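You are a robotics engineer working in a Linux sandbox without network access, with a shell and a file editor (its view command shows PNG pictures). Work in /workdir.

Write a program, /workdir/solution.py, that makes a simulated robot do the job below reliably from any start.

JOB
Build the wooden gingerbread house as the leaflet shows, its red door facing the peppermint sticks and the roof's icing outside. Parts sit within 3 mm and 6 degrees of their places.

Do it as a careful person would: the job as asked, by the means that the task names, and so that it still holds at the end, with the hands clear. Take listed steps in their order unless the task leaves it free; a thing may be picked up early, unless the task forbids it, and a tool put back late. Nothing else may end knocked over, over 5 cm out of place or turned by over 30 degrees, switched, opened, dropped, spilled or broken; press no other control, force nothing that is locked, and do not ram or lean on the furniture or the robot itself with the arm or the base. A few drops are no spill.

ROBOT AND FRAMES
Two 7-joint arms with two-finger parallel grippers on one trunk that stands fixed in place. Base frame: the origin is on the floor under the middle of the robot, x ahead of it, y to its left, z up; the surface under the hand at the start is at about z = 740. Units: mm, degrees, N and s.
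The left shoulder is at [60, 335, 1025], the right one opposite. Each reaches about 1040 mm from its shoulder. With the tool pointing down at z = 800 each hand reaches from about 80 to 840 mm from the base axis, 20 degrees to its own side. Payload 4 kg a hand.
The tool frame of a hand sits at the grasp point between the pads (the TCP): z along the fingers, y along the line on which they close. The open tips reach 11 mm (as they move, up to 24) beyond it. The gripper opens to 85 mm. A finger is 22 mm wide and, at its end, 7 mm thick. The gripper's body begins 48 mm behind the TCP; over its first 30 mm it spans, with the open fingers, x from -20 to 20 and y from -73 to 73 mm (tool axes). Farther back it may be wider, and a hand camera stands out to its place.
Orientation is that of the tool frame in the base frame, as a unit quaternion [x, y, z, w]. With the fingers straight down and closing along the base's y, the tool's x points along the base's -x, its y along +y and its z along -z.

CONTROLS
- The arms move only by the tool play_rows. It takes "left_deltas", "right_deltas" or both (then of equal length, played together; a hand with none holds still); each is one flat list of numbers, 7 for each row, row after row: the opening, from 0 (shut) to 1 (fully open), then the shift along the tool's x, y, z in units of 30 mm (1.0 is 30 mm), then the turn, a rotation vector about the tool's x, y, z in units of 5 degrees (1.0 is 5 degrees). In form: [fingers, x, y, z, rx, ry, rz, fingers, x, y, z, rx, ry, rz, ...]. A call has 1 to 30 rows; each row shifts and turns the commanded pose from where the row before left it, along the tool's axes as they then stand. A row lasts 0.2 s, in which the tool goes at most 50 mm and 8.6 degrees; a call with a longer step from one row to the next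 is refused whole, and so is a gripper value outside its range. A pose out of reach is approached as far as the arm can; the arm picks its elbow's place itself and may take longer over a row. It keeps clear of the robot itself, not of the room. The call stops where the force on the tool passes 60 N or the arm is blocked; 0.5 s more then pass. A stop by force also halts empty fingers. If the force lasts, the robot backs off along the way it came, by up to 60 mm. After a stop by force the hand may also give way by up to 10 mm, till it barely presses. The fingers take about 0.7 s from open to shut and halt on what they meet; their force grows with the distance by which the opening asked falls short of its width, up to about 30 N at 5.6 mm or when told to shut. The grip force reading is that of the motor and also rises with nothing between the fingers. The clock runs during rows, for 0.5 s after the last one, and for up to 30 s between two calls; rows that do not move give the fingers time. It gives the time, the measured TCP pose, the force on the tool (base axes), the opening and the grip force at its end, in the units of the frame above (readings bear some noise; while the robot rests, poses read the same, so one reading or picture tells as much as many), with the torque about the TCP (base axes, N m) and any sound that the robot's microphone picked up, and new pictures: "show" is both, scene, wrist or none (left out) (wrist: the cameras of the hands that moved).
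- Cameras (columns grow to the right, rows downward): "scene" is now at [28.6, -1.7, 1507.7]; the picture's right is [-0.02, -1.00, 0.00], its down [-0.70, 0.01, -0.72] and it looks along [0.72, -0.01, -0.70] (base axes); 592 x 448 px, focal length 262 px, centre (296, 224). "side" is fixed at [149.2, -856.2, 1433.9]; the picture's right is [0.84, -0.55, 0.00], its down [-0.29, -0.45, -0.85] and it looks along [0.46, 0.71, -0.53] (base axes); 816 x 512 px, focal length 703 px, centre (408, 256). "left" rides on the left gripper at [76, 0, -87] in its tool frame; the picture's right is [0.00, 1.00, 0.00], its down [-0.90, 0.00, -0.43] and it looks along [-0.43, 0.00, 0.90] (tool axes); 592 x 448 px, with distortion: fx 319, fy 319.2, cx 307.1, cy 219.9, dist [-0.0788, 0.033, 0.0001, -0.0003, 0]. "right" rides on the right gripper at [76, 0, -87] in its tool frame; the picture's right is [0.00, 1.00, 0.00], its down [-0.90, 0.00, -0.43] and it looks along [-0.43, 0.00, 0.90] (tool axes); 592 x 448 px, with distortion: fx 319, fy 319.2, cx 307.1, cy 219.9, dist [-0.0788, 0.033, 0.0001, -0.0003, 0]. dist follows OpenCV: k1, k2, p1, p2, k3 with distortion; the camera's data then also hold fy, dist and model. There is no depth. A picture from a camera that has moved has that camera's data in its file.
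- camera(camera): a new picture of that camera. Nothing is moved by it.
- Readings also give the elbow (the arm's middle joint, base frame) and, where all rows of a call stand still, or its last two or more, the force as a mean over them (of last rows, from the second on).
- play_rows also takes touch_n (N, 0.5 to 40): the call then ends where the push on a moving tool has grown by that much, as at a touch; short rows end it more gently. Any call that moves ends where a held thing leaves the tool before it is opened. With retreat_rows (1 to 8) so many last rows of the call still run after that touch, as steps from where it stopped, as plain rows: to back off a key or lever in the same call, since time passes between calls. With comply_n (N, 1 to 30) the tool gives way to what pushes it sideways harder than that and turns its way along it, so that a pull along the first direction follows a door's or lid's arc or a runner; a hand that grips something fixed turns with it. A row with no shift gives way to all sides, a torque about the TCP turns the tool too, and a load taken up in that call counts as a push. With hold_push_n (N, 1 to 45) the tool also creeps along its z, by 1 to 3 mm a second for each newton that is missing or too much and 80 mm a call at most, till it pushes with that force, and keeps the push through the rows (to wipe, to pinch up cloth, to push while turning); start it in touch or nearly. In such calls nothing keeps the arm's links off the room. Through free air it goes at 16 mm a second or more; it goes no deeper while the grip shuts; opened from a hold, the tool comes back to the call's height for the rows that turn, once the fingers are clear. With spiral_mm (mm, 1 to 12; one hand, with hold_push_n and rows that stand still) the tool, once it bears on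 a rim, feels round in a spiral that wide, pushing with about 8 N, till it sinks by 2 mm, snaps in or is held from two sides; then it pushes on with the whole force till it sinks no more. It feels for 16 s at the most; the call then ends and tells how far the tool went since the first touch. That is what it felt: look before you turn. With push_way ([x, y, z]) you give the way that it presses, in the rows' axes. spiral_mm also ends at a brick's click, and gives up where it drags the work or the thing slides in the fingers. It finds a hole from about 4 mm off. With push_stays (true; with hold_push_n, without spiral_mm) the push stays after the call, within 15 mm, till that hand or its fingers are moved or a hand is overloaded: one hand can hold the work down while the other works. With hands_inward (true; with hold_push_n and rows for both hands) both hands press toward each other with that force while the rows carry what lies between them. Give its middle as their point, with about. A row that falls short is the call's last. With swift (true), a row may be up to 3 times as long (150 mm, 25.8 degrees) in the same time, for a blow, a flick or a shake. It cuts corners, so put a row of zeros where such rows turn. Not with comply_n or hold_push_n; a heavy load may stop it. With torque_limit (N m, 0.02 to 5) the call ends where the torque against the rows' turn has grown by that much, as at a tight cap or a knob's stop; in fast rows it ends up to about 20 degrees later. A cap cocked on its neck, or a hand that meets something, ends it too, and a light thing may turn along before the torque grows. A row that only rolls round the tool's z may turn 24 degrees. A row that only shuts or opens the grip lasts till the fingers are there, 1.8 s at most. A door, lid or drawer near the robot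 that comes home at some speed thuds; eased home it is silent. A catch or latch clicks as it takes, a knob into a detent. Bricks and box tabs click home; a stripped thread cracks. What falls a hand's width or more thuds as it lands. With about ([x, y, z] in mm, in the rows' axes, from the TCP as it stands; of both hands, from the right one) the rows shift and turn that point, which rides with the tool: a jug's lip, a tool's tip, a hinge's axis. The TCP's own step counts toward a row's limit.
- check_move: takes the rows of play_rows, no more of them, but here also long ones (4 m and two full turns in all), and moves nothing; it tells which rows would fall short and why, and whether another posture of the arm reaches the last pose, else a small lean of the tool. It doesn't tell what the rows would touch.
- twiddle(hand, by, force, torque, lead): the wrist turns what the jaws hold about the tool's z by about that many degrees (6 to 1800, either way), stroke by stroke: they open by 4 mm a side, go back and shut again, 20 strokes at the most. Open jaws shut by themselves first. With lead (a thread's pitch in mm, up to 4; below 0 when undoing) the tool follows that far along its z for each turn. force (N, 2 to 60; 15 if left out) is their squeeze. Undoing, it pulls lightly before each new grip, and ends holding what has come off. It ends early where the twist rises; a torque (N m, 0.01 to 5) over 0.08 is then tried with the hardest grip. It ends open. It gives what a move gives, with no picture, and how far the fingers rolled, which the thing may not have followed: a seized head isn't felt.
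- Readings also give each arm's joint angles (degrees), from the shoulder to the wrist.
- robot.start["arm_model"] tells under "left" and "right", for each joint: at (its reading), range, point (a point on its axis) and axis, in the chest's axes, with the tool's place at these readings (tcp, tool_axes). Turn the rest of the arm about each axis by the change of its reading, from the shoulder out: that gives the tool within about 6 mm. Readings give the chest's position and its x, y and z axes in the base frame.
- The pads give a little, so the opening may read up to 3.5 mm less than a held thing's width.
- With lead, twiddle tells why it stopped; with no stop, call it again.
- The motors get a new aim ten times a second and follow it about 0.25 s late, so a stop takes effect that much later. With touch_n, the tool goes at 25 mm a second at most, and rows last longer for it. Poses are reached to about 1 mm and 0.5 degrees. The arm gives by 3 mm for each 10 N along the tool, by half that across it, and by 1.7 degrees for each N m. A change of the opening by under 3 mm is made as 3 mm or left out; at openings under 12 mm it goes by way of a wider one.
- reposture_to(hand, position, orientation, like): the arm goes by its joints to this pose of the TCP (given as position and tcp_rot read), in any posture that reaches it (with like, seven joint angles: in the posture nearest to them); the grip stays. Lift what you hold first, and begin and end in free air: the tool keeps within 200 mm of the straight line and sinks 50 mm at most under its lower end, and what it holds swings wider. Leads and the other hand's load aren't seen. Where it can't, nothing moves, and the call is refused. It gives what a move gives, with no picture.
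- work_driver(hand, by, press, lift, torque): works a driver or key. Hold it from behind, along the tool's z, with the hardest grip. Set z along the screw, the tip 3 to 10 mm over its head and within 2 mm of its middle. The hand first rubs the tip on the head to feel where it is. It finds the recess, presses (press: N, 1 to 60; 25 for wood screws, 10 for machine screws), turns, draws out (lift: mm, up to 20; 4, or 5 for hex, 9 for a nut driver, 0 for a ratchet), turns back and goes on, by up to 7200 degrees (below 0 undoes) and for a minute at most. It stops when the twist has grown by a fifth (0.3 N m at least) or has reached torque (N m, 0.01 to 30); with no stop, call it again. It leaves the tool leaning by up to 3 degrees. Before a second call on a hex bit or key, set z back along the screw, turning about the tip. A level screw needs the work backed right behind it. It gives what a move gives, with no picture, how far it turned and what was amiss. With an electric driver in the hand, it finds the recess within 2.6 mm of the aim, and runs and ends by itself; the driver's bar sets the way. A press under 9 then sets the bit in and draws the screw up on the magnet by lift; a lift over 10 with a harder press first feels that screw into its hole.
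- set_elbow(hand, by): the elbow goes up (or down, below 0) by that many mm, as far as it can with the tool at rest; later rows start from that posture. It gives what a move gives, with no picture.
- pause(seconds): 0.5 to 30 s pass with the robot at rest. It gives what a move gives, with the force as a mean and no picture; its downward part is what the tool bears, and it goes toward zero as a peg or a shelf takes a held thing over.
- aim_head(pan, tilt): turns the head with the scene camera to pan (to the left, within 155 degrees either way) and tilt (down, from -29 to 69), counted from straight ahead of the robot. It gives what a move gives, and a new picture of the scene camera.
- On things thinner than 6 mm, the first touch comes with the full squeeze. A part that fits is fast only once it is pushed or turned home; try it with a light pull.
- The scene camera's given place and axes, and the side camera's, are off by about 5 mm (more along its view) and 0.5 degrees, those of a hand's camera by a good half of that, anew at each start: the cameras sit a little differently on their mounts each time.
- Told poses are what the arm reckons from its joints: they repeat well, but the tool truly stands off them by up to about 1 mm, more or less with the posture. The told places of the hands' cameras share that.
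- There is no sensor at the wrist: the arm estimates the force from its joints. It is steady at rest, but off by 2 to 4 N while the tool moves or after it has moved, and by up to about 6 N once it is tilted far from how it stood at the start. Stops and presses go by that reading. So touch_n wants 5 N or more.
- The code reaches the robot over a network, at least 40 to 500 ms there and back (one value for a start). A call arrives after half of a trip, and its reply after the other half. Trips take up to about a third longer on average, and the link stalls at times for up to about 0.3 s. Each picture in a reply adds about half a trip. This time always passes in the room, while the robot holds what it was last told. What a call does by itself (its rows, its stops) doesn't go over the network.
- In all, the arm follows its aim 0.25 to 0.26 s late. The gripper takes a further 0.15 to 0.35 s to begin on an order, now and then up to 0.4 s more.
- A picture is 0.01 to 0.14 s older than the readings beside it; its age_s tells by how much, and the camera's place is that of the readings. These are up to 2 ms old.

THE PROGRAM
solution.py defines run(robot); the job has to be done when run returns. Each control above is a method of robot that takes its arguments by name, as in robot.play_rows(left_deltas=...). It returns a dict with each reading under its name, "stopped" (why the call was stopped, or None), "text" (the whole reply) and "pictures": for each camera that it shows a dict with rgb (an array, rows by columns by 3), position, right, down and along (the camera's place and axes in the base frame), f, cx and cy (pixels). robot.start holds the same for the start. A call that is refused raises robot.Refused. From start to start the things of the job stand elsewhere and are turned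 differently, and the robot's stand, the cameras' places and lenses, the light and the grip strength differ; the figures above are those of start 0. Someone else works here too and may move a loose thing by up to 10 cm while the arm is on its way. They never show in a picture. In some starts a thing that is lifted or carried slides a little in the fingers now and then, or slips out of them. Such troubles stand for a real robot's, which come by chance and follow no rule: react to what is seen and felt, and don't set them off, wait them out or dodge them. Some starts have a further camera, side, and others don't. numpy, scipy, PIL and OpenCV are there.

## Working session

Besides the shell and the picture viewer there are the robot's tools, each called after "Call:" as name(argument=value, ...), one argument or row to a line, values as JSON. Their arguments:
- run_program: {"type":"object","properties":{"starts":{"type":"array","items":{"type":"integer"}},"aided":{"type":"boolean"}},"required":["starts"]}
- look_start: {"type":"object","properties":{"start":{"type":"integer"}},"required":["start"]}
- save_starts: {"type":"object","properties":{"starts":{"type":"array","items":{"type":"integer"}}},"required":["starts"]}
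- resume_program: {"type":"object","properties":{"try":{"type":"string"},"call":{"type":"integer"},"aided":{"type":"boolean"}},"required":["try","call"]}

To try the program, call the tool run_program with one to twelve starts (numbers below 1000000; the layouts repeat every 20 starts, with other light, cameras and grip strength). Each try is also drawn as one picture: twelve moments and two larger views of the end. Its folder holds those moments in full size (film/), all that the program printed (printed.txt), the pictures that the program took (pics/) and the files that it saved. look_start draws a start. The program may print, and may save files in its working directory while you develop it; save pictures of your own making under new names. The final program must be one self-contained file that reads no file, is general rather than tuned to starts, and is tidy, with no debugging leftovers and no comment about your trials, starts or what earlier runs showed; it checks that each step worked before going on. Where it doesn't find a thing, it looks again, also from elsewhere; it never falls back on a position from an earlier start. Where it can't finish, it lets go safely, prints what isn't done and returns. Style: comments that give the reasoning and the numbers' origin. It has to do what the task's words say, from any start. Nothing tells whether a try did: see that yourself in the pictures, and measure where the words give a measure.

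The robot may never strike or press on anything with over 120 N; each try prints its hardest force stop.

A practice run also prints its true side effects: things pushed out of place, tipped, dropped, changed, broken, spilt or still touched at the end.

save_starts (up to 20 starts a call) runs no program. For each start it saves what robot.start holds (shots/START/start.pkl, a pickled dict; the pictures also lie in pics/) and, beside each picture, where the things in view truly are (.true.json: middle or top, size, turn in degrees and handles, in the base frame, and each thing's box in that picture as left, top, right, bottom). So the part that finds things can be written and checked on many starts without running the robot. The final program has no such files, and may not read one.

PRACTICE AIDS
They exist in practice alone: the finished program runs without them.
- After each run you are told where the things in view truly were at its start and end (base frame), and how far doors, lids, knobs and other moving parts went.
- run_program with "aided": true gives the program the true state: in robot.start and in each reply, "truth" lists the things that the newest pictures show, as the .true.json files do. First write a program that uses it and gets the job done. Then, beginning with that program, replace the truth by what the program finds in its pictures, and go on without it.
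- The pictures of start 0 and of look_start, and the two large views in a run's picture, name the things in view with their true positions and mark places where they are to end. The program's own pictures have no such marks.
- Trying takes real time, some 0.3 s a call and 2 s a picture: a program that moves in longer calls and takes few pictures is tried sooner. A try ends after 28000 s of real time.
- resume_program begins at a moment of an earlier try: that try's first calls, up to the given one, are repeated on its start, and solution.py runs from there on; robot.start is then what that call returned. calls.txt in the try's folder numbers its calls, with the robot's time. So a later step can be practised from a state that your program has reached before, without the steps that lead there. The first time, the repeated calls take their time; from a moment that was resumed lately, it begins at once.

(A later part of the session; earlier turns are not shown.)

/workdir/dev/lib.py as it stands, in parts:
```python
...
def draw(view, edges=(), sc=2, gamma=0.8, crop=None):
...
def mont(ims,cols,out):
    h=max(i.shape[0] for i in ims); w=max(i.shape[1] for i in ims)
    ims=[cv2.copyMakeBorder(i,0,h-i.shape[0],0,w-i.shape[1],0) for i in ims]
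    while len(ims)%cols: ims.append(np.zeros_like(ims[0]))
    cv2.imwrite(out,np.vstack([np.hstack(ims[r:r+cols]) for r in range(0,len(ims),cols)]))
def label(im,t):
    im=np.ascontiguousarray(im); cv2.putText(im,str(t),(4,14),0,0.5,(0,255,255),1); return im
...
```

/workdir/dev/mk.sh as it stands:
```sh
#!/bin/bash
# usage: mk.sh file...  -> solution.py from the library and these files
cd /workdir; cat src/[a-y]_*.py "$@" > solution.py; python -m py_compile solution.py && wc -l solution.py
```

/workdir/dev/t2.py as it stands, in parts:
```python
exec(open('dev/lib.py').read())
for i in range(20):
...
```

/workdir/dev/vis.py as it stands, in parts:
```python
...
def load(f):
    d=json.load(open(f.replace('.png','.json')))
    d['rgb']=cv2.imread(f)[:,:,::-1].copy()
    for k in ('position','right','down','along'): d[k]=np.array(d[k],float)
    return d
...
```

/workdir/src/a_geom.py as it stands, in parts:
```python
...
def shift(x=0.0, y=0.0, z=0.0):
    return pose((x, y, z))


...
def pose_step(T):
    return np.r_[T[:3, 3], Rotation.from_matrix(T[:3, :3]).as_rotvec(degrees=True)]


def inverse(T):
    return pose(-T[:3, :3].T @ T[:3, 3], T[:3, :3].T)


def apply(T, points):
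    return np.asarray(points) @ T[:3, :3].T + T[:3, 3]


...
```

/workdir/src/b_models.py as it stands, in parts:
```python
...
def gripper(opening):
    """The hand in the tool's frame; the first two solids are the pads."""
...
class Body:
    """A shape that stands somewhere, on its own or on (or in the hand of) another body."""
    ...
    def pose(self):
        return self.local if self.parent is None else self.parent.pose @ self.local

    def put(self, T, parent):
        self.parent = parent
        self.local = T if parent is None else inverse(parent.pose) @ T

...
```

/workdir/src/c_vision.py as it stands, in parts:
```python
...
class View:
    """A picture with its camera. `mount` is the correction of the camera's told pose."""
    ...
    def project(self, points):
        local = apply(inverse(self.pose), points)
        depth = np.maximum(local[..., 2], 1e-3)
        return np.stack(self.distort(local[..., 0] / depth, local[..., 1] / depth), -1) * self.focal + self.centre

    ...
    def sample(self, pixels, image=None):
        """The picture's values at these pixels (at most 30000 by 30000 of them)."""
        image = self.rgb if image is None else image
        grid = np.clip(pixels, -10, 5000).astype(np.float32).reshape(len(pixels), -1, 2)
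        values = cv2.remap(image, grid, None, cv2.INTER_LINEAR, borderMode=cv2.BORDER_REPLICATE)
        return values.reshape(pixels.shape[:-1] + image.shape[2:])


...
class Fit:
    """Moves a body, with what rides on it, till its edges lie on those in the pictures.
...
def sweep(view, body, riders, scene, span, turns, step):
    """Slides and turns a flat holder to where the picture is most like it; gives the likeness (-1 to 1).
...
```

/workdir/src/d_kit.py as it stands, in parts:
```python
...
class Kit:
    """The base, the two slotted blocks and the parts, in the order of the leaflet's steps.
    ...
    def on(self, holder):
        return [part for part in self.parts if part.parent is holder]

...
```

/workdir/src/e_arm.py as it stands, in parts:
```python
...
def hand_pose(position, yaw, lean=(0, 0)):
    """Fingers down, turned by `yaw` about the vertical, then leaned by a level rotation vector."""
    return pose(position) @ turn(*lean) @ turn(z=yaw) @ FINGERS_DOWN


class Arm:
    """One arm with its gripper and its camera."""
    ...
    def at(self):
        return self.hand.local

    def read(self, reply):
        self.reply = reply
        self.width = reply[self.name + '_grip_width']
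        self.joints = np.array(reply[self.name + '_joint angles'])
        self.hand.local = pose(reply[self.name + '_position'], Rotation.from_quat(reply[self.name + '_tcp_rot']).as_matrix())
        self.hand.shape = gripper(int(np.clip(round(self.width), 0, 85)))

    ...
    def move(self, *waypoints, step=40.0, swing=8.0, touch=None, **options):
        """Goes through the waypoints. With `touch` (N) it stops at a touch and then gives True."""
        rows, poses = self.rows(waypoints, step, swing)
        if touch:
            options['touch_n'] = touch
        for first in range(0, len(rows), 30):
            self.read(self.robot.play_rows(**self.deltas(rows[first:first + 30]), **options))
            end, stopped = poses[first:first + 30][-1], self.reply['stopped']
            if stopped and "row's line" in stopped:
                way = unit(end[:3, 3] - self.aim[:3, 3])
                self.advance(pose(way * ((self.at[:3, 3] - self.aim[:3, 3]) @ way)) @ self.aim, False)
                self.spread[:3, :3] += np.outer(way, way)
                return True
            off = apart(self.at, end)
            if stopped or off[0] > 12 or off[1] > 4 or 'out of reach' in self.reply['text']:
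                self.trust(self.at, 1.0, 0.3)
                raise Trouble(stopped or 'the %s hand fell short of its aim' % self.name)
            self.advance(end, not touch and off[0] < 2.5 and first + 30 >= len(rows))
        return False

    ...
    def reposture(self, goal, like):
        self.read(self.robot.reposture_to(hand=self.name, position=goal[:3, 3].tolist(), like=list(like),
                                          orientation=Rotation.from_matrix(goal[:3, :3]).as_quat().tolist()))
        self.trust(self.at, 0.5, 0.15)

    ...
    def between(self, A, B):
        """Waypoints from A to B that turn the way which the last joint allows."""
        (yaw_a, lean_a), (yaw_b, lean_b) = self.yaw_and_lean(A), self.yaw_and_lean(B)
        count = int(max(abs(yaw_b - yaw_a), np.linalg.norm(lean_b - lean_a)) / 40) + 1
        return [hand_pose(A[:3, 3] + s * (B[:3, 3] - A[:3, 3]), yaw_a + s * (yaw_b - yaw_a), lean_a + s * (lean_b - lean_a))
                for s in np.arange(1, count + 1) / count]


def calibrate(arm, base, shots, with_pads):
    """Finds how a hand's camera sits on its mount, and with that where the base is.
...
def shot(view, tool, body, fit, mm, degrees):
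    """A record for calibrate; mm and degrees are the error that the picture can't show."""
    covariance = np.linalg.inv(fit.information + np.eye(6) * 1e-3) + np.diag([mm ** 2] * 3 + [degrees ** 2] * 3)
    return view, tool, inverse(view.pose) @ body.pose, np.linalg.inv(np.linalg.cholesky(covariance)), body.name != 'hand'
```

```bash
cd /workdir; cat >> dev/lib.py <<'E'
def records(run):
    out=[]
    with open(f'/workdir/runs/{run}/rec.pkl','rb') as f:
        while True:
            try: n,kw,r=pickle.load(f)
            except EOFError: break
            if isinstance(r,dict) and r.get('pictures'):
                for p in r['pictures'].values(): p['rgb']=cv2.imdecode(p['rgb'],-1)
            out.append((n,kw,r))
    return out
def pictures(run):
    """list of dict(cam,pic,tool{left,right},width{},truth)"""
    out=[];last=None
    for i,(n,kw,r) in enumerate(records(run)):
        if not isinstance(r,dict): continue
        if 'left_position' in r: last=r
        if n!='start':
            for cam,p in (r.get('pictures') or {}).items():
                out.append(dict(call=i,cam=cam,pic=p,truth=r.get('truth'),tool={a:pose(last[a+'_position'],Rotation.from_quat(last[a+'_tcp_rot']).as_matrix()) for a in ('left','right')},width={a:last[a+'_grip_width'] for a in ('left','right')}))
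    return out
E
cat > dev/t3.py <<'E'
exec(open('dev/lib.py').read())
import sys
class A: pass
res={}
for run,B in (('009_start0',(499,0)),('009_start19',(399,-100)),('009_start15',(499,100)),('009_start16',(449,-50))):
    P=pictures(run); ims=[]
    for cam in ('left','right'):
        arm=A(); arm.mount=np.eye(4)
        kit=Kit(shift(B[0],B[1],774)); kit.base.put(shift(8,-6,0)@kit.base.pose,None)
        ps=[p for p in P if p['cam']==cam][:6]
        shots=[]
        for p in ps:
            v=View(p['pic']); hand=Body('hand',gripper(round(p['width'][cam])),p['tool'][cam])
            sc=kit.bodies+[hand]
            s=sweep(v,kit.base,[],sc,20,(-2,0,2),4)
            f=Fit(kit.base,[v],sc,(5,5,5,.5,.5,2),reaches=(12,6,3))
            shots.append(shot(v,hand.pose,kit.base,f,0.4,0.06))
            if 0: print(round(s,2),round(f.match,2),f.count,pose_step(kit.base.pose)-np.r_[B,774,0,0,0])
        for sub in (shots[:4:],shots):
            m=calibrate(arm,kit.base,sub,False)
            print(run,cam,len(sub),'mount',pose_step(arm.mount),'base',pose_step(kit.base.pose)-np.r_[B,774,0,0,0],'rms',np.sqrt((m[8:]**2).mean()).round(2))
        for p in ps[:4]:
            v=View(p['pic'],arm.mount); hand=Body('hand',gripper(round(p['width'][cam])),p['tool'][cam])
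            f=Fit(hand,[v],kit.bodies+[hand],(3,3,3,.1,.1,.1),reaches=(10,5,3))
            print('    pads',f.step,round(f.match,2),f.count,p['width'][cam])
            shots.append(shot(v,p['tool'][cam],hand,f,0.15,0.3))
        ims.append(draw(v,f.edges,sc=3,crop=(170,200,440,380)))
        m=calibrate(arm,kit.base,shots[1:4]+shots[7:],True)
        print(run,cam,'P mount',pose_step(arm.mount),'base',pose_step(kit.base.pose)-np.r_[B,774,0,0,0],'rms',np.sqrt((m[8:]**2).mean()).round(2))
        res[run,cam]=arm.mount
    mont(ims,2,'v/a.png')
pickle.dump(res,open('dev/mounts.pkl','wb'))
E
python dev/t3.py
```

```text
009_start0 left 4 mount [-1.62  0.87  0.42  0.    0.01  0.04] base [ 0.68 -1.66 -0.15 -0.03  0.    0.23] rms 0.29
009_start0 left 6 mount [-1.39  1.68 -1.26 -0.01 -0.05  0.17] base [ 0.67 -1.61  1.84 -0.04 -0.    0.08] rms 0.37
    pads [ 2.29 -0.84 -6.01 -0.05 -0.03 -0.04] 0.67 150 50.4
    pads [-0.51 -0.99 -5.78 -0.09 -0.02 -0.04] 0.71 133 50.4
    pads [ 2.35 -1.13 -5.72 -0.04 -0.03 -0.02] 0.67 150 50.4
    pads [ 1.56  1.26 -6.23 -0.05 -0.02 -0.02] 0.67 150 50.4
009_start0 left P mount [-0.33  0.27  4.51  0.06 -0.14  0.25] base [ 0.05 -1.11 -4.19 -0.03  0.01 -0.02] rms 3.01
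009_start0 right 4 mount [ 0.92  3.5   1.35  0.44 -0.12 -0.08] base [-0.08  1.19  3.8   0.04 -0.04 -0.05] rms 0.37
009_start0 right 6 mount [ 1.13  1.94  4.46  0.44 -0.18  0.03] base [-0.04  1.2   0.33  0.04 -0.04 -0.18] rms 0.36
    pads [ 1.62 -1.59 -2.51  0.03 -0.03  0.02] 0.63 154 50.4
    pads [ 0.76  0.53 -2.87  0.05 -0.02  0.06] 0.69 141 50.0
    pads [ 0.68  0.04 -3.07  0.05 -0.04  0.01] 0.63 154 50.4
    pads [ 0.06 -0.16 -3.11  0.01 -0.03  0.  ] 0.66 155 50.4
009_start0 right P mount [ 1.    1.1   7.34  0.48 -0.14  0.01] base [-0.01  1.1  -2.73  0.04 -0.03 -0.13] rms 0.82
009_start19 left 4 mount [ 2.67 -0.51 -0.26  0.07  0.39  0.08] base [ 1.95 -1.35  7.05 -0.03 -0.06 -0.11] rms 0.42
009_start19 left 6 mount [ 2.25 -3.29  5.43  0.07  0.5  -0.09] base [ 1.96 -1.37  0.72 -0.03 -0.07  0.09] rms 0.38
    pads [ 1.65 -1.71 -4.29  0.01 -0.03  0.01] 0.61 155 50.4
    pads [-1.47 -1.22 -3.92 -0.01 -0.02  0.05] 0.71 141 50.4
    pads [ 1.35 -2.13 -3.89  0.03 -0.03  0.07] 0.65 156 50.4
    pads [ 2.44  0.52 -3.6   0.02 -0.02  0.06] 0.61 153 50.4
009_start19 left P mount [ 3.7  -3.89  9.33  0.11  0.34  0.05] base [ 1.34 -0.81 -3.22 -0.03 -0.06 -0.11] rms 3.3
009_start19 right 4 mount [-0.74  1.91  0.81  0.1  -0.18 -0.05] base [ 0.63  0.66 -1.84  0.05 -0.18  0.22] rms 0.53
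009_start19 right 6 mount [-0.46  2.75 -1.01  0.11 -0.24  0.06] base [ 0.6   0.71  0.08  0.05 -0.2   0.09] rms 0.45
    pads [ 0.96 -0.61 -3.93 -0.02 -0.01 -0.01] 0.6 149 50.4
    pads [ 0.69  0.3  -3.26 -0.01 -0.01  0.02] 0.66 148 50.4
    pads [ 0.86 -0.11 -3.43 -0.01 -0.02  0.01] 0.61 147 50.4
    pads [ 0.17 -0.23 -3.23 -0.01 -0.02  0.02] 0.65 147 50.4
009_start19 right P mount [-0.42  1.87  2.14  0.16 -0.23  0.07] base [ 0.67  0.55 -3.24  0.04 -0.18  0.08] rms 0.76
009_start15 left 4 mount [-1.66  1.46  0.73 -0.02  0.1   0.09] base [ 1.57  1.59 -2.49  0.02 -0.06 -0.22] rms 0.28
009_start15 left 6 mount [-2.05  2.69 -1.85 -0.03  0.19 -0.07] base [ 1.57  1.53  0.34  0.01 -0.07 -0.03] rms 0.27
    pads [-0.82 -1.95 -4.65 -0.07 -0.03 -0.01] 0.71 142 50.4
    pads [-1.    1.44 -4.19 -0.05 -0.02 -0.06] 0.67 136 50.4
    pads [-0.79 -1.66 -4.5  -0.06 -0.02  0.01] 0.69 145 50.4
    pads [ 2.09 -1.39 -4.76 -0.06 -0.03  0.02] 0.68 144 50.4
009_start15 left P mount [-0.41  0.31  1.87 -0.05 -0.01  0.14] base [ 1.21  1.15 -3.98  0.03 -0.06 -0.32] rms 3.66
009_start15 right 4 mount [ 2.49  2.92  1.32  0.05 -0.14 -0.11] base [-0.61  0.39 -0.04  0.03 -0.07  0.4 ] rms 0.5
009_start15 right 6 mount [ 2.88  2.9   1.43  0.03 -0.25  0.09] base [-0.51  0.44 -0.05  0.04 -0.09  0.17] rms 0.51
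    pads [ 0.27 -0.72 -3.59  0.04 -0.02 -0.  ] 0.61 152 50.4
    pads [ 0.13 -0.28 -3.79  0.06 -0.02  0.07] 0.72 137 50.4
    pads [ 0.13 -0.01 -3.48  0.05 -0.02 -0.01] 0.62 152 50.4
    pads [ 0.37  0.42 -3.78  0.03 -0.01  0.04] 0.69 153 50.4
009_start15 right P mount [ 2.7   1.56  4.81  0.09 -0.19  0.03] base [-0.5   0.26 -3.86  0.03 -0.07  0.23] rms 0.67
009_start16 left 4 mount [ 3.57  0.36  0.17  0.22  0.03 -0.04] base [-2.23 -1.42  2.89 -0.03  0.    0.06] rms 0.24
009_start16 left 6 mount [ 3.73 -0.66  2.33  0.22 -0.01  0.05] base [-2.23 -1.45  0.47 -0.03  0.   -0.03] rms 0.27
    pads [ 1.76  1.73 -4.44  0.05 -0.02  0.09] 0.69 149 50.5
    pads [ 2.42 -0.56 -4.6  -0.01 -0.01  0.09] 0.67 150 50.5
    pads [ 1.65  2.   -4.38  0.07 -0.02  0.13] 0.7 152 50.5
    pads [-0.75  0.98 -5.04  0.05 -0.01  0.08] 0.64 153 50.5
009_start16 left P mount [ 2.54 -1.58  6.8   0.26  0.11 -0.09] base [-1.6  -0.78 -3.96 -0.04  0.01  0.15] rms 3.03
009_start16 right 4 mount [-0.89 -2.66 -1.22  0.06  0.12  0.07] base [ 0.59  1.08 -6.7   0.02 -0.03 -0.24] rms 0.27
009_start16 right 6 mount [-1.11 -0.18 -6.36  0.06  0.16 -0.01] base [ 0.65  1.06 -0.87  0.03 -0.03 -0.15] rms 0.37
    pads [ 0.7   0.53 -2.96 -0.02 -0.01 -0.01] 0.62 137 50.5
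    pads [ 0.14  0.04 -3.28  0.02 -0.01 -0.02] 0.62 136 50.5
    pads [ 0.23 -0.47 -3.2  -0.02 -0.01  0.01] 0.63 136 50.5
    pads [ 0.83  0.07 -3.05 -0.01 -0.01 -0.02] 0.64 138 50.5
009_start16 right P mount [-1.07 -1.28 -3.39  0.08  0.17  0.01] base [ 0.57  0.99 -4.13  0.03 -0.02 -0.16] rms 0.74
```

View /workdir/v/a.png

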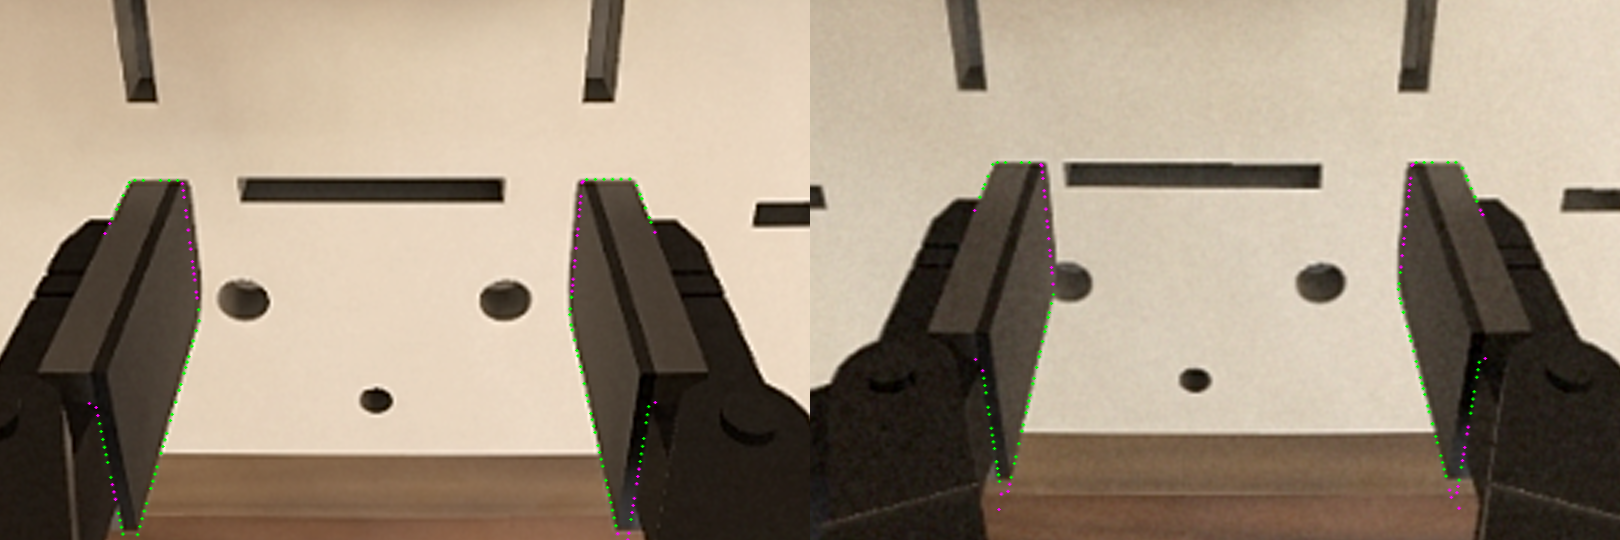

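```bash
cd /workdir; cat > dev/t4.py <<'E'
exec(open('dev/lib.py').read())
for run in ('009_start0','009_start19','009_start16'):
    P=pictures(run)
    for cam in ('left','right'):
        print(run,cam)
        for p in [p for p in P if p['cam']==cam][:9]:
            v=View(p['pic']); T=p['tool'][cam]
            rel=inverse(T)@v.told
            print('  ',rel[:3,3],'world diff',v.told[:3,3]-apply(T,(76,0,-87)), np.round(rel[:3,2],4), np.round(rel[:3,0],4),p['pic'].get('age_s'))
E
python dev/t4.py; python - <<'E'
import pickle
s=pickle.load(open('/workdir/shots/0/start.pkl','rb')); print(s['left_tcp_rot'],s['left_position'],s['right_tcp_rot'])
E
```

```text
009_start0 left
   [ 77.96  -0.83 -87.42] world diff [ 0.83 -1.95  0.42] [-0.43  0.    0.9 ] [ 0.  1. -0.] 0.035
   [ 75.08  -0.95 -87.25] world diff [ 0.92 -0.95  0.26] [-0.43  0.    0.9 ] [0. 1. 0.] 0.045
   [ 77.91  -1.07 -87.24] world diff [ 1.06 -1.91  0.23] [-0.43  0.    0.9 ] [-0.  1. -0.] 0.028
   [ 77.17   1.31 -87.76] world diff [ 1.18 -1.31  0.76] [-0.43  0.    0.9 ] [ 0.  1. -0.] 0.018
   [ 77.7   -1.28 -87.4 ] world diff [ 1.29 -1.7   0.4 ] [-0.43  0.    0.9 ] [-0.  1. -0.] 0.019
   [ 76.02  -2.34 -87.28] world diff [2.34 0.12 0.26] [-0.43  0.    0.9 ] [0. 1. 0.] 0.044
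   [ 77.73  -1.3  -87.23] world diff [ 1.29 -1.73  0.22] [-0.43  0.    0.9 ] [ 0.  1. -0.] 0.047
   [ 75.47  -1.55 -87.35] world diff [ 0.52 -1.55  0.36] [-0.43 -0.    0.9 ] [0. 1. 0.] 0.027
   [ 74.95  -1.23 -86.09] world diff [ 1.3  -1.23 -0.5 ] [-0.43 -0.    0.9 ] [0. 1. 0.] 0.043
009_start0 right
   [ 77.39  -1.73 -86.36] world diff [-1.73  1.39 -0.66] [-0.43 -0.    0.9 ] [0. 1. 0.] 0.031
   [ 76.31   0.72 -86.51] world diff [-0.31  0.72 -0.49] [-0.43 -0.    0.9 ] [-0.  1.  0.] 0.018
   [ 76.63  -0.19 -86.73] world diff [-0.19  0.63 -0.28] [-0.43  0.    0.9 ] [0. 1. 0.] 0.041
   [ 76.02  -0.63 -86.75] world diff [ 0.03  0.63 -0.25] [-0.43  0.    0.9 ] [ 0.  1. -0.] 0.032
   [ 76.87  -0.26 -86.58] world diff [-0.26  0.87 -0.42] [-0.43  0.    0.9 ] [ 0.  1. -0.] 0.046
   [ 76.37  -0.17 -87.09] world diff [-0.17  0.27  0.26] [-0.43  0.    0.9 ] [-0.  1. -0.] 0.016
   [ 76.6    0.29 -86.5 ] world diff [ 0.29  0.6  -0.5 ] [-0.43 -0.    0.9 ] [-0.  1.  0.] 0.019
   [ 76.48   0.32 -86.76] world diff [-0.48  0.32 -0.24] [-0.43 -0.    0.9 ] [-0.  1.  0.] 0.023
   [ 76.6    0.45 -86.48] world diff [-0.38  0.45 -0.7 ] [-0.43  0.    0.9 ] [0. 1. 0.] 0.015
009_start19 left
   [ 77.42  -1.94 -87.69] world diff [ 1.94 -1.42  0.69] [-0.43  0.    0.9 ] [ 0.  1. -0.] 0.027
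   [ 74.35  -1.2  -87.2 ] world diff [ 1.65 -1.2   0.2 ] [-0.43  0.    0.9 ] [-0.  1. -0.] 0.022
   [ 77.06  -2.03 -87.42] world diff [ 2.04 -1.05  0.42] [-0.43 -0.    0.9 ] [-0.  1. -0.] 0.04
   [ 78.12   0.61 -87.06] world diff [ 2.13 -0.6   0.05] [-0.43 -0.    0.9 ] [-0.  1.  0.] 0.025
   [ 77.23  -1.91 -87.3 ] world diff [ 1.92 -1.22  0.29] [-0.43 -0.    0.9 ] [0. 1. 0.] 0.042
   [ 77.37  -1.52 -86.63] world diff [ 1.52 -1.37  0.36] [-0.43  0.    0.9 ] [-0.  1. -0.] 0.043
   [ 77.21  -2.11 -86.89] world diff [ 2.12 -1.2  -0.1 ] [-0.43  0.    0.9 ] [ 0.  1. -0.] 0.022
   [ 76.66  -1.24 -87.22] world diff [ 1.24 -0.65  0.22] [-0.43 -0.    0.9 ] [-0.  1.  0.] 0.043
   [ 77.05  -2.35 -87.01] world diff [ 2.35 -1.05  0.02] [-0.43  0.    0.9 ] [-0.  1. -0.] 0.029
009_start19 right
   [ 76.6   -1.01 -87.43] world diff [-1.01  0.61  0.43] [-0.43  0.    0.9 ] [ 0.  1. -0.] 0.032
   [ 76.53   0.48 -86.45] world diff [-0.53  0.48 -0.55] [-0.43 -0.    0.9 ] [-0.  1.  0.] 0.026
   [ 76.82  -0.34 -86.69] world diff [-0.34  0.82 -0.31] [-0.43  0.    0.9 ] [ 0.  1. -0.] 0.037
   [ 76.03   0.   -86.65] world diff [ 0.03  0.   -0.35] [-0.43 -0.    0.9 ] [-0.  1.  0.] 0.051
   [ 76.7   -0.04 -86.3 ] world diff [-0.04  0.7  -0.7 ] [-0.43 -0.    0.9 ] [-0.  1.  0.] 0.049
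   [ 76.29  -0.18 -86.13] world diff [-0.19  0.69 -0.6 ] [-0.43  0.    0.9 ] [-0.  1. -0.] 0.026
   [ 76.97  -0.41 -86.27] world diff [-0.41  0.97 -0.72] [-0.43  0.    0.9 ] [ 0.  1. -0.] 0.029
   [ 76.84  -0.52 -86.48] world diff [-0.51  0.85 -0.51] [-0.43  0.    0.9 ] [-0.  1. -0.] 0.053
   [ 76.74  -0.35 -86.19] world diff [-0.34  0.75 -0.81] [-0.43 -0.    0.9 ] [0. 1. 0.] 0.046
009_start16 left
   [ 77.32   1.48 -87.16] world diff [-1.48 -1.32  0.16] [-0.43  0.    0.9 ] [-0.  1. -0.] 0.103
   [ 78.13  -0.82 -87.25] world diff [-2.13 -0.82  0.25] [-0.43  0.    0.9 ] [ 0.  1. -0.] 0.089
   [ 77.23   2.14 -87.13] world diff [-2.14 -1.23  0.12] [-0.43 -0.    0.9 ] [-0.  1.  0.] 0.085
   [ 74.85   0.88 -87.8 ] world diff [-1.15 -0.88  0.81] [-0.43  0.    0.9 ] [-0.  1. -0.] 0.077
   [ 78.22   2.   -87.44] world diff [-1.99 -2.23  0.42] [-0.43 -0.    0.9 ] [-0.  1.  0.] 0.093
   [ 76.32   0.98 -86.62] world diff [-0.98 -0.46 -0.18] [-0.42  0.    0.91] [ 0.  1. -0.] 0.083
   [ 77.61   1.13 -86.26] world diff [-1.13 -1.62 -0.73] [-0.43  0.    0.9 ] [ 0.  1. -0.] 0.102
   [ 76.94   2.02 -87.28] world diff [-2.01 -0.95  0.29] [-0.43 -0.    0.9 ] [-0.  1.  0.] 0.091
   [ 77.22   1.15 -87.2 ] world diff [-1.15 -1.22  0.19] [-0.43  0.    0.9 ] [-0.  1. -0.] 0.107
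009_start16 right
   [ 76.74   0.42 -86.28] world diff [ 0.41  0.75 -0.71] [-0.43 -0.    0.9 ] [0. 1. 0.] 0.09
   [ 75.8  -0.  -86.7] world diff [ 0.2 -0.  -0.3] [-0.43 -0.    0.9 ] [0. 1. 0.] 0.086
   [ 76.26  -0.33 -86.62] world diff [-0.33  0.25 -0.38] [-0.43 -0.    0.9 ] [-0.  1.  0.] 0.082
   [ 76.68  -0.35 -86.66] world diff [ 0.68  0.35 -0.34] [-0.43  0.    0.9 ] [ 0.  1. -0.] 0.095
   [ 76.42   0.54 -86.59] world diff [ 0.54  0.42 -0.41] [-0.43 -0.    0.9 ] [-0.  1.  0.] 0.107
   [ 76.18   0.65 -86.65] world diff [ 0.65  0.32 -0.21] [-0.43  0.    0.9 ] [-0.  1. -0.] 0.1
   [ 76.96   0.86 -85.87] world diff [ 0.85  0.97 -1.12] [-0.44 -0.    0.9 ] [-0.  1.  0.] 0.102
   [ 76.2    0.43 -86.6 ] world diff [ 0.43  0.2  -0.4 ] [-0.43  0.    0.9 ] [-0.  1. -0.] 0.109
   [ 76.5    0.56 -86.5 ] world diff [ 0.56  0.5  -0.5 ] [-0.43 -0.    0.9 ] [0. 1. 0.] 0.105
[0.0, 1.0, 0.0, 0.0] [438.3, 138.7, 1077.5] [0.001, 1.0, 0.001, 0.001]
```

```bash
cd /workdir; cat > dev/t5.py <<'E'
exec(open('dev/lib.py').read())
class A: pass
a=np.arcsin(0.4297)
NOM=pose((76,0,-87),np.array([[0,1,0],[-np.cos(a),0,-np.sin(a)],[-np.sin(a),0,np.cos(a)]]).T)
for run,B in (('009_start0',(499,0)),('009_start19',(399,-100)),('009_start15',(499,100)),('009_start16',(449,-50))):
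    P=pictures(run)
    for cam in ('left','right'):
      for mode in 'abc':
        arm=A(); arm.mount=np.eye(4)
        kit=Kit(shift(B[0],B[1],774))
        ps=[p for p in P if p['cam']==cam][:6]
        shots=[]
        for p in ps:
            v=View(p['pic']); hand=Body('hand',gripper(round(p['width'][cam])),p['tool'][cam])
            if mode=='b': v.told[:3,3]=apply(hand.pose,NOM[:3,3])
            if mode=='c': v.told=hand.pose@NOM
            v.pose=v.told
            sc=kit.bodies+[hand]
            s=sweep(v,kit.base,[],sc,12,(-2,0,2),4)
            f=Fit(kit.base,[v],sc,(5,5,5,.5,.5,2),reaches=(12,6,3))
            shots.append(shot(v,hand.pose,kit.base,f,0.4,0.06))
        m=calibrate(arm,kit.base,shots,False)
        E=np.array([pose_step(v.told@arm.mount@seen)-np.r_[B,774,0,0,0] for v,t,seen,w,b in shots])
        print(run,cam,mode,'mount',pose_step(arm.mount),'base',pose_step(kit.base.pose)-np.r_[B,774,0,0,0],'sd',E.std(0))
E
python dev/t5.py; python - <<'E'
exec(open('/workdir/dev/lib.py').read())
R=records('009_start0')
for n,kw,r in R[8:16]:
    print(n,r['text'][:330].replace('\n',' | ') if n!='play_rows' else (r['left_position'],r['left_tcp_rot'],r['right_position'],r['right_tcp_rot']))
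E
```

```text
009_start0 left a mount [-1.39  1.68 -1.26 -0.01 -0.05  0.17] base [ 0.67 -1.61  1.84 -0.04 -0.    0.08] sd [0.16 0.08 0.18 0.02 0.05 0.02]
009_start0 left b mount [-1.28  2.85 -4.48 -0.01 -0.06  0.2 ] base [-0.46 -0.24  4.82 -0.04  0.    0.05] sd [0.64 0.22 0.18 0.02 0.05 0.02]
009_start0 left c mount [-1.27  2.61 -3.92 -0.   -0.02  0.16] base [-0.41 -0.2   4.21 -0.02 -0.01  0.06] sd [0.59 0.23 0.22 0.06 0.08 0.1 ]
009_start0 right a mount [ 1.13  1.94  4.46  0.44 -0.18  0.03] base [-0.04  1.2   0.33  0.04 -0.04 -0.18] sd [0.15 0.04 0.17 0.02 0.04 0.02]
009_start0 right b mount [ 1.12 -4.71 18.15  0.44 -0.19  0.06] base [  0.22   0.4  -14.34   0.04  -0.05  -0.21] sd [0.49 1.47 0.47 0.03 0.04 0.02]
009_start0 right c mount [ 0.88  0.97  5.94  0.48 -0.11 -0.05] base [ 0.34  1.07 -1.11  0.11 -0.11 -0.12] sd [0.59 3.4  0.29 0.07 0.06 0.13]
009_start19 left a mount [ 2.25 -3.29  5.43  0.07  0.49 -0.09] base [ 1.96 -1.37  0.72 -0.03 -0.07  0.09] sd [0.13 0.1  0.2  0.04 0.03 0.01]
009_start19 left b mount [ 2.03 -3.67  5.62  0.07  0.51 -0.13] base [ 0.2  -0.42  0.07 -0.03 -0.07  0.13] sd [0.2  0.14 0.12 0.04 0.03 0.01]
009_start19 left c mount [ 1.85 -3.66  5.47  0.06  0.57 -0.21] base [ 0.09 -0.55  0.22 -0.04 -0.02  0.23] sd [0.27 0.16 0.12 0.05 0.06 0.06]
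009_start19 right a mount [-0.46  2.75 -1.01  0.11 -0.24  0.06] base [ 0.6   0.71  0.08  0.05 -0.2   0.09] sd [0.07 0.1  0.23 0.04 0.05 0.02]
009_start19 right b mount [-0.38  2.48 -1.16  0.11 -0.23  0.06] base [ 0.97  0.36  0.47  0.05 -0.21  0.1 ] sd [0.33 0.05 0.28 0.03 0.05 0.02]
009_start19 right c mount [-0.66  2.86 -1.98  0.11 -0.22 -0.01] base [ 0.71  0.3   1.38  0.04 -0.16  0.22] sd [0.21 0.17 0.2  0.08 0.06 0.08]
009_start15 left a mount [-2.05  2.69 -1.85 -0.03  0.19 -0.07] base [ 1.57  1.53  0.34  0.01 -0.07 -0.03] sd [0.09 0.11 0.07 0.03 0.03 0.02]
009_start15 left b mount [-1.92  2.78 -2.53 -0.03  0.21 -0.12] base [ 0.01  0.34  0.67  0.02 -0.07  0.02] sd [0.19 0.18 0.27 0.03 0.03 0.02]
009_start15 left c mount [-1.86  2.49 -2.15 -0.04  0.22 -0.17] base [-0.22  0.05  0.2   0.   -0.02  0.02] sd [0.18 0.07 0.19 0.04 0.05 0.06]
009_start15 right a mount [ 2.88  2.9   1.43  0.03 -0.25  0.09] base [-0.51  0.44 -0.05  0.04 -0.09  0.17] sd [0.27 0.2  0.15 0.04 0.04 0.02]
009_start15 right b mount [ 2.74  2.7   1.21  0.05 -0.26  0.13] base [-0.4   0.53  0.38  0.05 -0.09  0.13] sd [0.16 0.22 0.21 0.04 0.04 0.02]
009_start15 right c mount [ 2.46  2.59  1.43  0.02 -0.24 -0.  ] base [-0.76  0.55  0.16  0.03 -0.04  0.24] sd [0.18 0.26 0.12 0.01 0.04 0.06]
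009_start16 left a mount [ 3.73 -0.66  2.33  0.22 -0.01  0.05] base [-2.23 -1.45  0.47 -0.03  0.   -0.03] sd [0.09 0.09 0.1  0.02 0.05 0.01]
009_start16 left b mount [ 3.85 -0.23  0.33  0.23 -0.03  0.13] base [-0.58 -0.49  2.2  -0.03  0.   -0.11] sd [0.35 0.27 0.3  0.03 0.05 0.01]
009_start16 left c mount [ 3.27 -1.02  2.06  0.25  0.14 -0.18] base [-0.7  -0.41  0.33  0.    0.01  0.28] sd [0.11 0.41 0.37 0.11 0.05 0.13]
009_start16 right a mount [-1.11 -0.18 -6.36  0.06  0.16 -0.01] base [ 0.65  1.06 -0.87  0.03 -0.03 -0.15] sd [0.23 0.1  0.19 0.03 0.04 0.01]
009_start16 right b mount [-1.28 -0.36 -6.61  0.06  0.16 -0.01] base [ 0.2   0.87 -0.31  0.03 -0.03 -0.15] sd [0.23 0.1  0.16 0.02 0.04 0.01]
009_start16 right c mount [-1.53 -0.78 -5.82  0.    0.25 -0.25] base [ 0.28  1.35 -1.29  0.12 -0.04  0.12] sd [0.37 0.11 0.18 0.07 0.05 0.08]
camera taken
check_move every row is in reach
play_rows ([499.9, -29.6, 872.6], [-0.706, 0.708, 0.001, 0.003], [530.2, -300.0, 1010.1], [0.706, 0.708, 0.0, -0.002])
camera taken
check_move every row is in reach
play_rows ([530.7, -0.6, 874.1], [1.0, 0.002, -0.003, 0.0], [530.2, -300.0, 1010.1], [0.706, 0.708, 0.0, -0.002])
camera taken
check_move every row is in reach
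```

```bash
cd /workdir; cat > dev/e7.py <<'E'
def run(robot):
    a = np.arcsin(0.4297)
    NOM = pose((76,0,-87),np.array([[0,1,0],[-np.cos(a),0,-np.sin(a)],[-np.sin(a),0,np.cos(a)]]).T)
    arm = Arm(robot, 'left')
    arm.reposture(hand_pose((430, 200, 1010), 90), arm.POSTURE)
    for p, yaw in (((400, -100, 900), 90), ((400, -100, 880), 90), ((420, -100, 880), 0), ((400, -100, 880), 180), ((450, 150, 930), 90), ((350, 150, 900), 90)):
        T = hand_pose(p, yaw)
        arm.move(*arm.between(arm.aim, T), show='wrist')
        def say(tag, pic):
            s = '%-6s tool %s' % (tag, pose_step(shift(*p) @ inverse(T) @ shift(0)) [:0])
            e = np.r_[arm.at[:3, 3] - p, pose_step(arm.at @ inverse(T))[3:]]
            s = '%-6s tool %s' % (tag, e)
            if pic:
                C = View(pic).told @ inverse(NOM)
                s += ' cam %s diff %s' % (np.r_[C[:3, 3] - p, pose_step(C @ inverse(T))[3:]], C[:3, 3] - arm.at[:3, 3])
            print(s)
        say('move', arm.reply['pictures']['left'])
        for k in range(3):
            arm.read(robot.pause(seconds=0.5))
            say('pause', robot.camera(camera='left')['pictures']['left'] if k != 1 else None)
np.set_printoptions(suppress=True, precision=2, linewidth=200)
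E
dev/mk.sh dev/e7.py
```

```text
823 solution.py
```

Call:
run_program(
  starts=[19],
  aided=true,
)

```text
start 19: the program ran to its end; ended at 47 s after 37 calls; force stops 0; side effects: none; picture: runs/010_start19/film.png
truly, at the start (base frame, mm): door gable middle [462.0, 150.0, 825.0], turned -90.0 degrees; window gable middle [514.0, 150.0, 825.0], turned -90.0 degrees; side wall panel middle [414.0, 150.0, 799.0], turned -90.0 degrees; side wall panel middle [364.0, 150.0, 799.0], turned -90.0 degrees; roof panel middle [517.0, -350.0, 801.0], turned -90.0 degrees; roof panel middle [467.0, -350.0, 801.0], turned -90.0 degrees; chimney middle [404.0, -350.0, 792.0], turned -90.0 degrees; fir tree middle [309.0, 190.0, 802.0], turned -90.0 degrees; fir tree middle [309.0, 110.0, 802.0], turned -90.0 degrees; peppermint stick middle [364.0, -295.0, 790.0], turned -90.0 degrees; peppermint stick middle [364.0, -405.0, 790.0], turned -90.0 degrees; red gumdrop middle [309.0, -405.0, 777.0], turned -90.0 degrees; yellow gumdrop middle [309.0, -295.0, 777.0], turned -90.0 degrees; green gumdrop middle [309.0, -350.0, 777.0], turned -90.0 degrees; slotted block middle [409.0, -350.0, 763.0], turned -90.0 degrees; slotted block middle [409.0, 150.0, 763.0], turned -90.0 degrees
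truly, at the end (base frame, mm): door gable middle [462.0, 150.0, 825.0], turned -90.0 degrees; window gable middle [514.0, 150.0, 825.0], turned -90.0 degrees; side wall panel middle [414.0, 150.0, 799.0], turned -90.0 degrees; side wall panel middle [364.0, 150.0, 799.0], turned -90.0 degrees; roof panel middle [517.0, -350.0, 801.0], turned -90.0 degrees; roof panel middle [467.0, -350.0, 801.0], turned -90.0 degrees; chimney middle [404.0, -350.0, 792.0], turned -90.0 degrees; fir tree middle [309.0, 190.0, 802.0], turned -90.0 degrees; fir tree middle [309.0, 110.0, 802.0], turned -90.0 degrees; peppermint stick middle [364.0, -295.0, 790.0], turned -90.0 degrees; peppermint stick middle [364.0, -405.0, 790.0], turned -90.0 degrees; red gumdrop middle [309.0, -405.0, 777.0], turned -90.0 degrees; yellow gumdrop middle [309.0, -295.0, 777.0], turned -90.0 degrees; green gumdrop middle [309.0, -350.0, 777.0], turned -90.0 degrees; slotted block middle [409.0, 150.0, 763.0], turned -90.0 degrees; snow base middle [399.0, -100.0, 764.0], turned -90.0 degrees
move   tool [-0.3   0.2  -0.3   0.24  0.08  0.08] cam [ 1.74 -1.09 -0.13  0.2   0.    0.04] diff [ 2.04 -1.29  0.17]
pause  tool [-0.4   0.7   0.3  -0.08 -0.08  0.  ] cam [ 1.35 -0.42  0.48 -0.01 -0.09 -0.01] diff [ 1.75 -1.12  0.18]
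pause  tool [-0.4   0.7   0.2  -0.08 -0.08  0.  ]
pause  tool [-0.4   0.7   0.2  -0.08 -0.08  0.  ] cam [ 1.33 -0.32  0.38 -0.01 -0.08 -0.01] diff [ 1.73 -1.02  0.18]
move   tool [ 0.1   0.2   1.2  -0.08 -0.08  0.  ] cam [ 1.89 -1.16  1.45 -0.04 -0.07  0.01] diff [ 1.79 -1.36  0.25]
pause  tool [ 0.1   0.6   0.8  -0.08 -0.08  0.  ] cam [ 1.85 -0.84  1.07 -0.02 -0.05  0.02] diff [ 1.75 -1.44  0.27]
pause  tool [ 0.1   0.6   0.8  -0.08 -0.08  0.  ]
pause  tool [ 0.1   0.6   0.8  -0.08 -0.08  0.  ] cam [ 1.85 -0.84  1.07 -0.02 -0.05  0.02] diff [ 1.75 -1.44  0.27]
move   tool [-0.1   0.1   0.3  -0.34  0.34 -0.  ] cam [ 1.43 -0.6   0.67 -0.32  0.18 -0.  ] diff [ 1.53 -0.7   0.37]
pause  tool [-0.5   0.    0.7  -0.34  0.23  0.11] cam [ 1.1  -0.69  1.02 -0.32  0.13  0.15] diff [ 1.6  -0.69  0.32]
pause  tool [-0.5   0.    0.6  -0.34  0.23  0.11]
pause  tool [-0.5   0.    0.6  -0.34  0.23  0.11] cam [ 1.09 -0.69  0.92 -0.31  0.14  0.14] diff [ 1.59 -0.69  0.32]
move   tool [-0.1   0.2   0.7  -0.23 -0.    0.11] cam [ 1.95 -0.45  0.86 -0.22 -0.03  0.09] diff [ 2.05 -0.65  0.16]
pause  tool [-0.5  -0.2   0.7  -0.23 -0.   -0.11] cam [ 1.34 -0.84  0.87 -0.22 -0.02 -0.07] diff [ 1.84 -0.64  0.17]
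pause  tool [-0.5  -0.2   0.8  -0.23 -0.   -0.11]
pause  tool [-0.5  -0.2   0.7  -0.23 -0.   -0.11] cam [ 1.35 -0.95  0.86 -0.22 -0.03 -0.06] diff [ 1.85 -0.75  0.16]
move   tool [-0.9   0.6   0.5  -0.08  0.24 -0.08] cam [ 1.17 -0.64  0.88 -0.09  0.16 -0.08] diff [ 2.07 -1.24  0.38]
pause  tool [-0.9   0.1   0.4  -0.08  0.24  0.  ] cam [ 0.88 -1.13  1.08 -0.02  0.19  0.03] diff [ 1.78 -1.23  0.68]
pause  tool [-0.9  -0.1   0.6  -0.08  0.24  0.  ]
pause  tool [-0.9   0.    0.6  -0.08  0.24  0.  ] cam [ 0.89 -1.13  1.18 -0.02  0.18  0.03] diff [ 1.79 -1.13  0.58]
move   tool [-1.1   0.3   0.2  -0.    0.16  0.  ] cam [ 0.8  -0.99  0.61  0.01  0.1   0.04] diff [ 1.9  -1.29  0.41]
pause  tool [-0.6   0.2   0.2  -0.16  0.32  0.  ] cam [ 1.37 -0.92  0.68 -0.01  0.18  0.04] diff [ 1.97 -1.12  0.48]
pause  tool [-0.6   0.2   0.3  -0.    0.16  0.  ]
pause  tool [-0.6   0.2   0.2  -0.    0.16  0.  ] cam [ 1.39 -0.92  0.68 -0.01  0.17  0.04] diff [ 1.99 -1.12  0.48]
```

```bash
cd /workdir; cat > dev/cal.py <<'E'
# calibrated views of the data runs, in the true frame
exec(open('/workdir/dev/lib.py').read())
class A: pass
_a=np.arcsin(0.4297)
NOM=pose((76.2,0,-86.9),np.array([[0,1,0],[-np.cos(_a),0,-np.sin(_a)],[-np.sin(_a),0,np.cos(_a)]]).T)
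def calibrated(run,B,first=6):
    P=pictures(run); out=[]
    for cam in ('left','right'):
        arm=A(); kit=Kit(shift(B[0],B[1],774))
        ps=[p for p in P if p['cam']==cam]; shots=[]
        for p in ps[:first]:
            v=View(p['pic']); hand=Body('hand',gripper(round(p['width'][cam])),p['tool'][cam]); sc=kit.bodies+[hand]
            sweep(v,kit.base,[],sc,12,(-2,0,2),4)
            f=Fit(kit.base,[v],sc,(5,5,5,.5,.5,2),reaches=(12,6,3))
            shots.append(shot(v,hand.pose,kit.base,f,0.15,0.04))
        calibrate(arm,kit.base,shots,False)
        fix=shift(B[0],B[1],774)@inverse(kit.base.pose)
        q=v.project(apply(kit.base.pose,[(x,y,0) for x in (-60,0,50) for y in (-70,0,70)])); white=np.median(v.sample(q,v.raw),0)
        for p in ps:
            v=View(p['pic'],arm.mount,white*200/white.mean()); v.pose=fix@v.pose; v.cam=cam
            v.hand=Body('hand',gripper(round(p['width'][cam])),fix@v.told@inverse(NOM))
            out.append(v)
    return out
RUNS=(('009_start0',(499,0)),('009_start19',(399,-100)),('009_start15',(499,100)),('009_start16',(449,-50)))
E
cat > dev/t6.py <<'E'
exec(open('dev/cal.py').read())
ims=[]
run,B=RUNS[2]
V=calibrated(run,B)
for k,v in enumerate(V):
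    if k in (7,8,9,12,13,14,25,26,27,30,31,32):
        kit=Kit(shift(*B,774)); blk=kit.blocks[v.cam]
        t=time.time()
        f=Fit(blk,[v],kit.bodies+[v.hand],(2,2,1,.2,.2,1),riders=kit.on(blk))
        print(k,v.cam,f.step,round(f.match,2),f.count,round(time.time()-t,2))
        ims.append(label(draw(v,f.edges,sc=1),k))
mont(ims,4,'v/a.png')
E
python dev/t6.py
```

```text
7 left [-0.11 -0.03 -0.58  0.02 -0.03 -0.02] 0.87 1069 0.09
8 left [-0.18 -0.01 -0.71  0.03  0.1  -0.01] 0.86 1078 0.08
9 left [-0.5  -0.08 -1.3   0.06  0.19 -0.06] 0.78 1314 0.09
12 left [-0.14  0.1  -0.85 -0.04  0.09 -0.03] 0.75 1314 0.08
13 left [-0.14  0.02 -0.92 -0.06 -0.02 -0.01] 0.69 1259 0.08
14 left [-0.63 -0.06 -0.99 -0.05 -0.01 -0.02] 0.77 1259 0.09
25 right [-0.3   0.2  -0.13 -0.09 -0.14  0.03] 0.81 1213 0.11
26 right [-0.41 -0.21 -0.08 -0.02 -0.07  0.08] 0.83 1500 0.12
27 right [-0.11 -0.18 -0.48 -0.08 -0.16  0.07] 0.84 1071 0.11
30 right [-0.94 -0.33 -0.77 -0.01  0.03 -0.02] 0.61 1148 0.11
31 right [-0.91 -0.08 -0.68 -0.05  0.19 -0.01] 0.71 1019 0.12
32 right [-1.14 -0.02 -0.76  0.06  0.07 -0.01] 0.77 613 0.1
```

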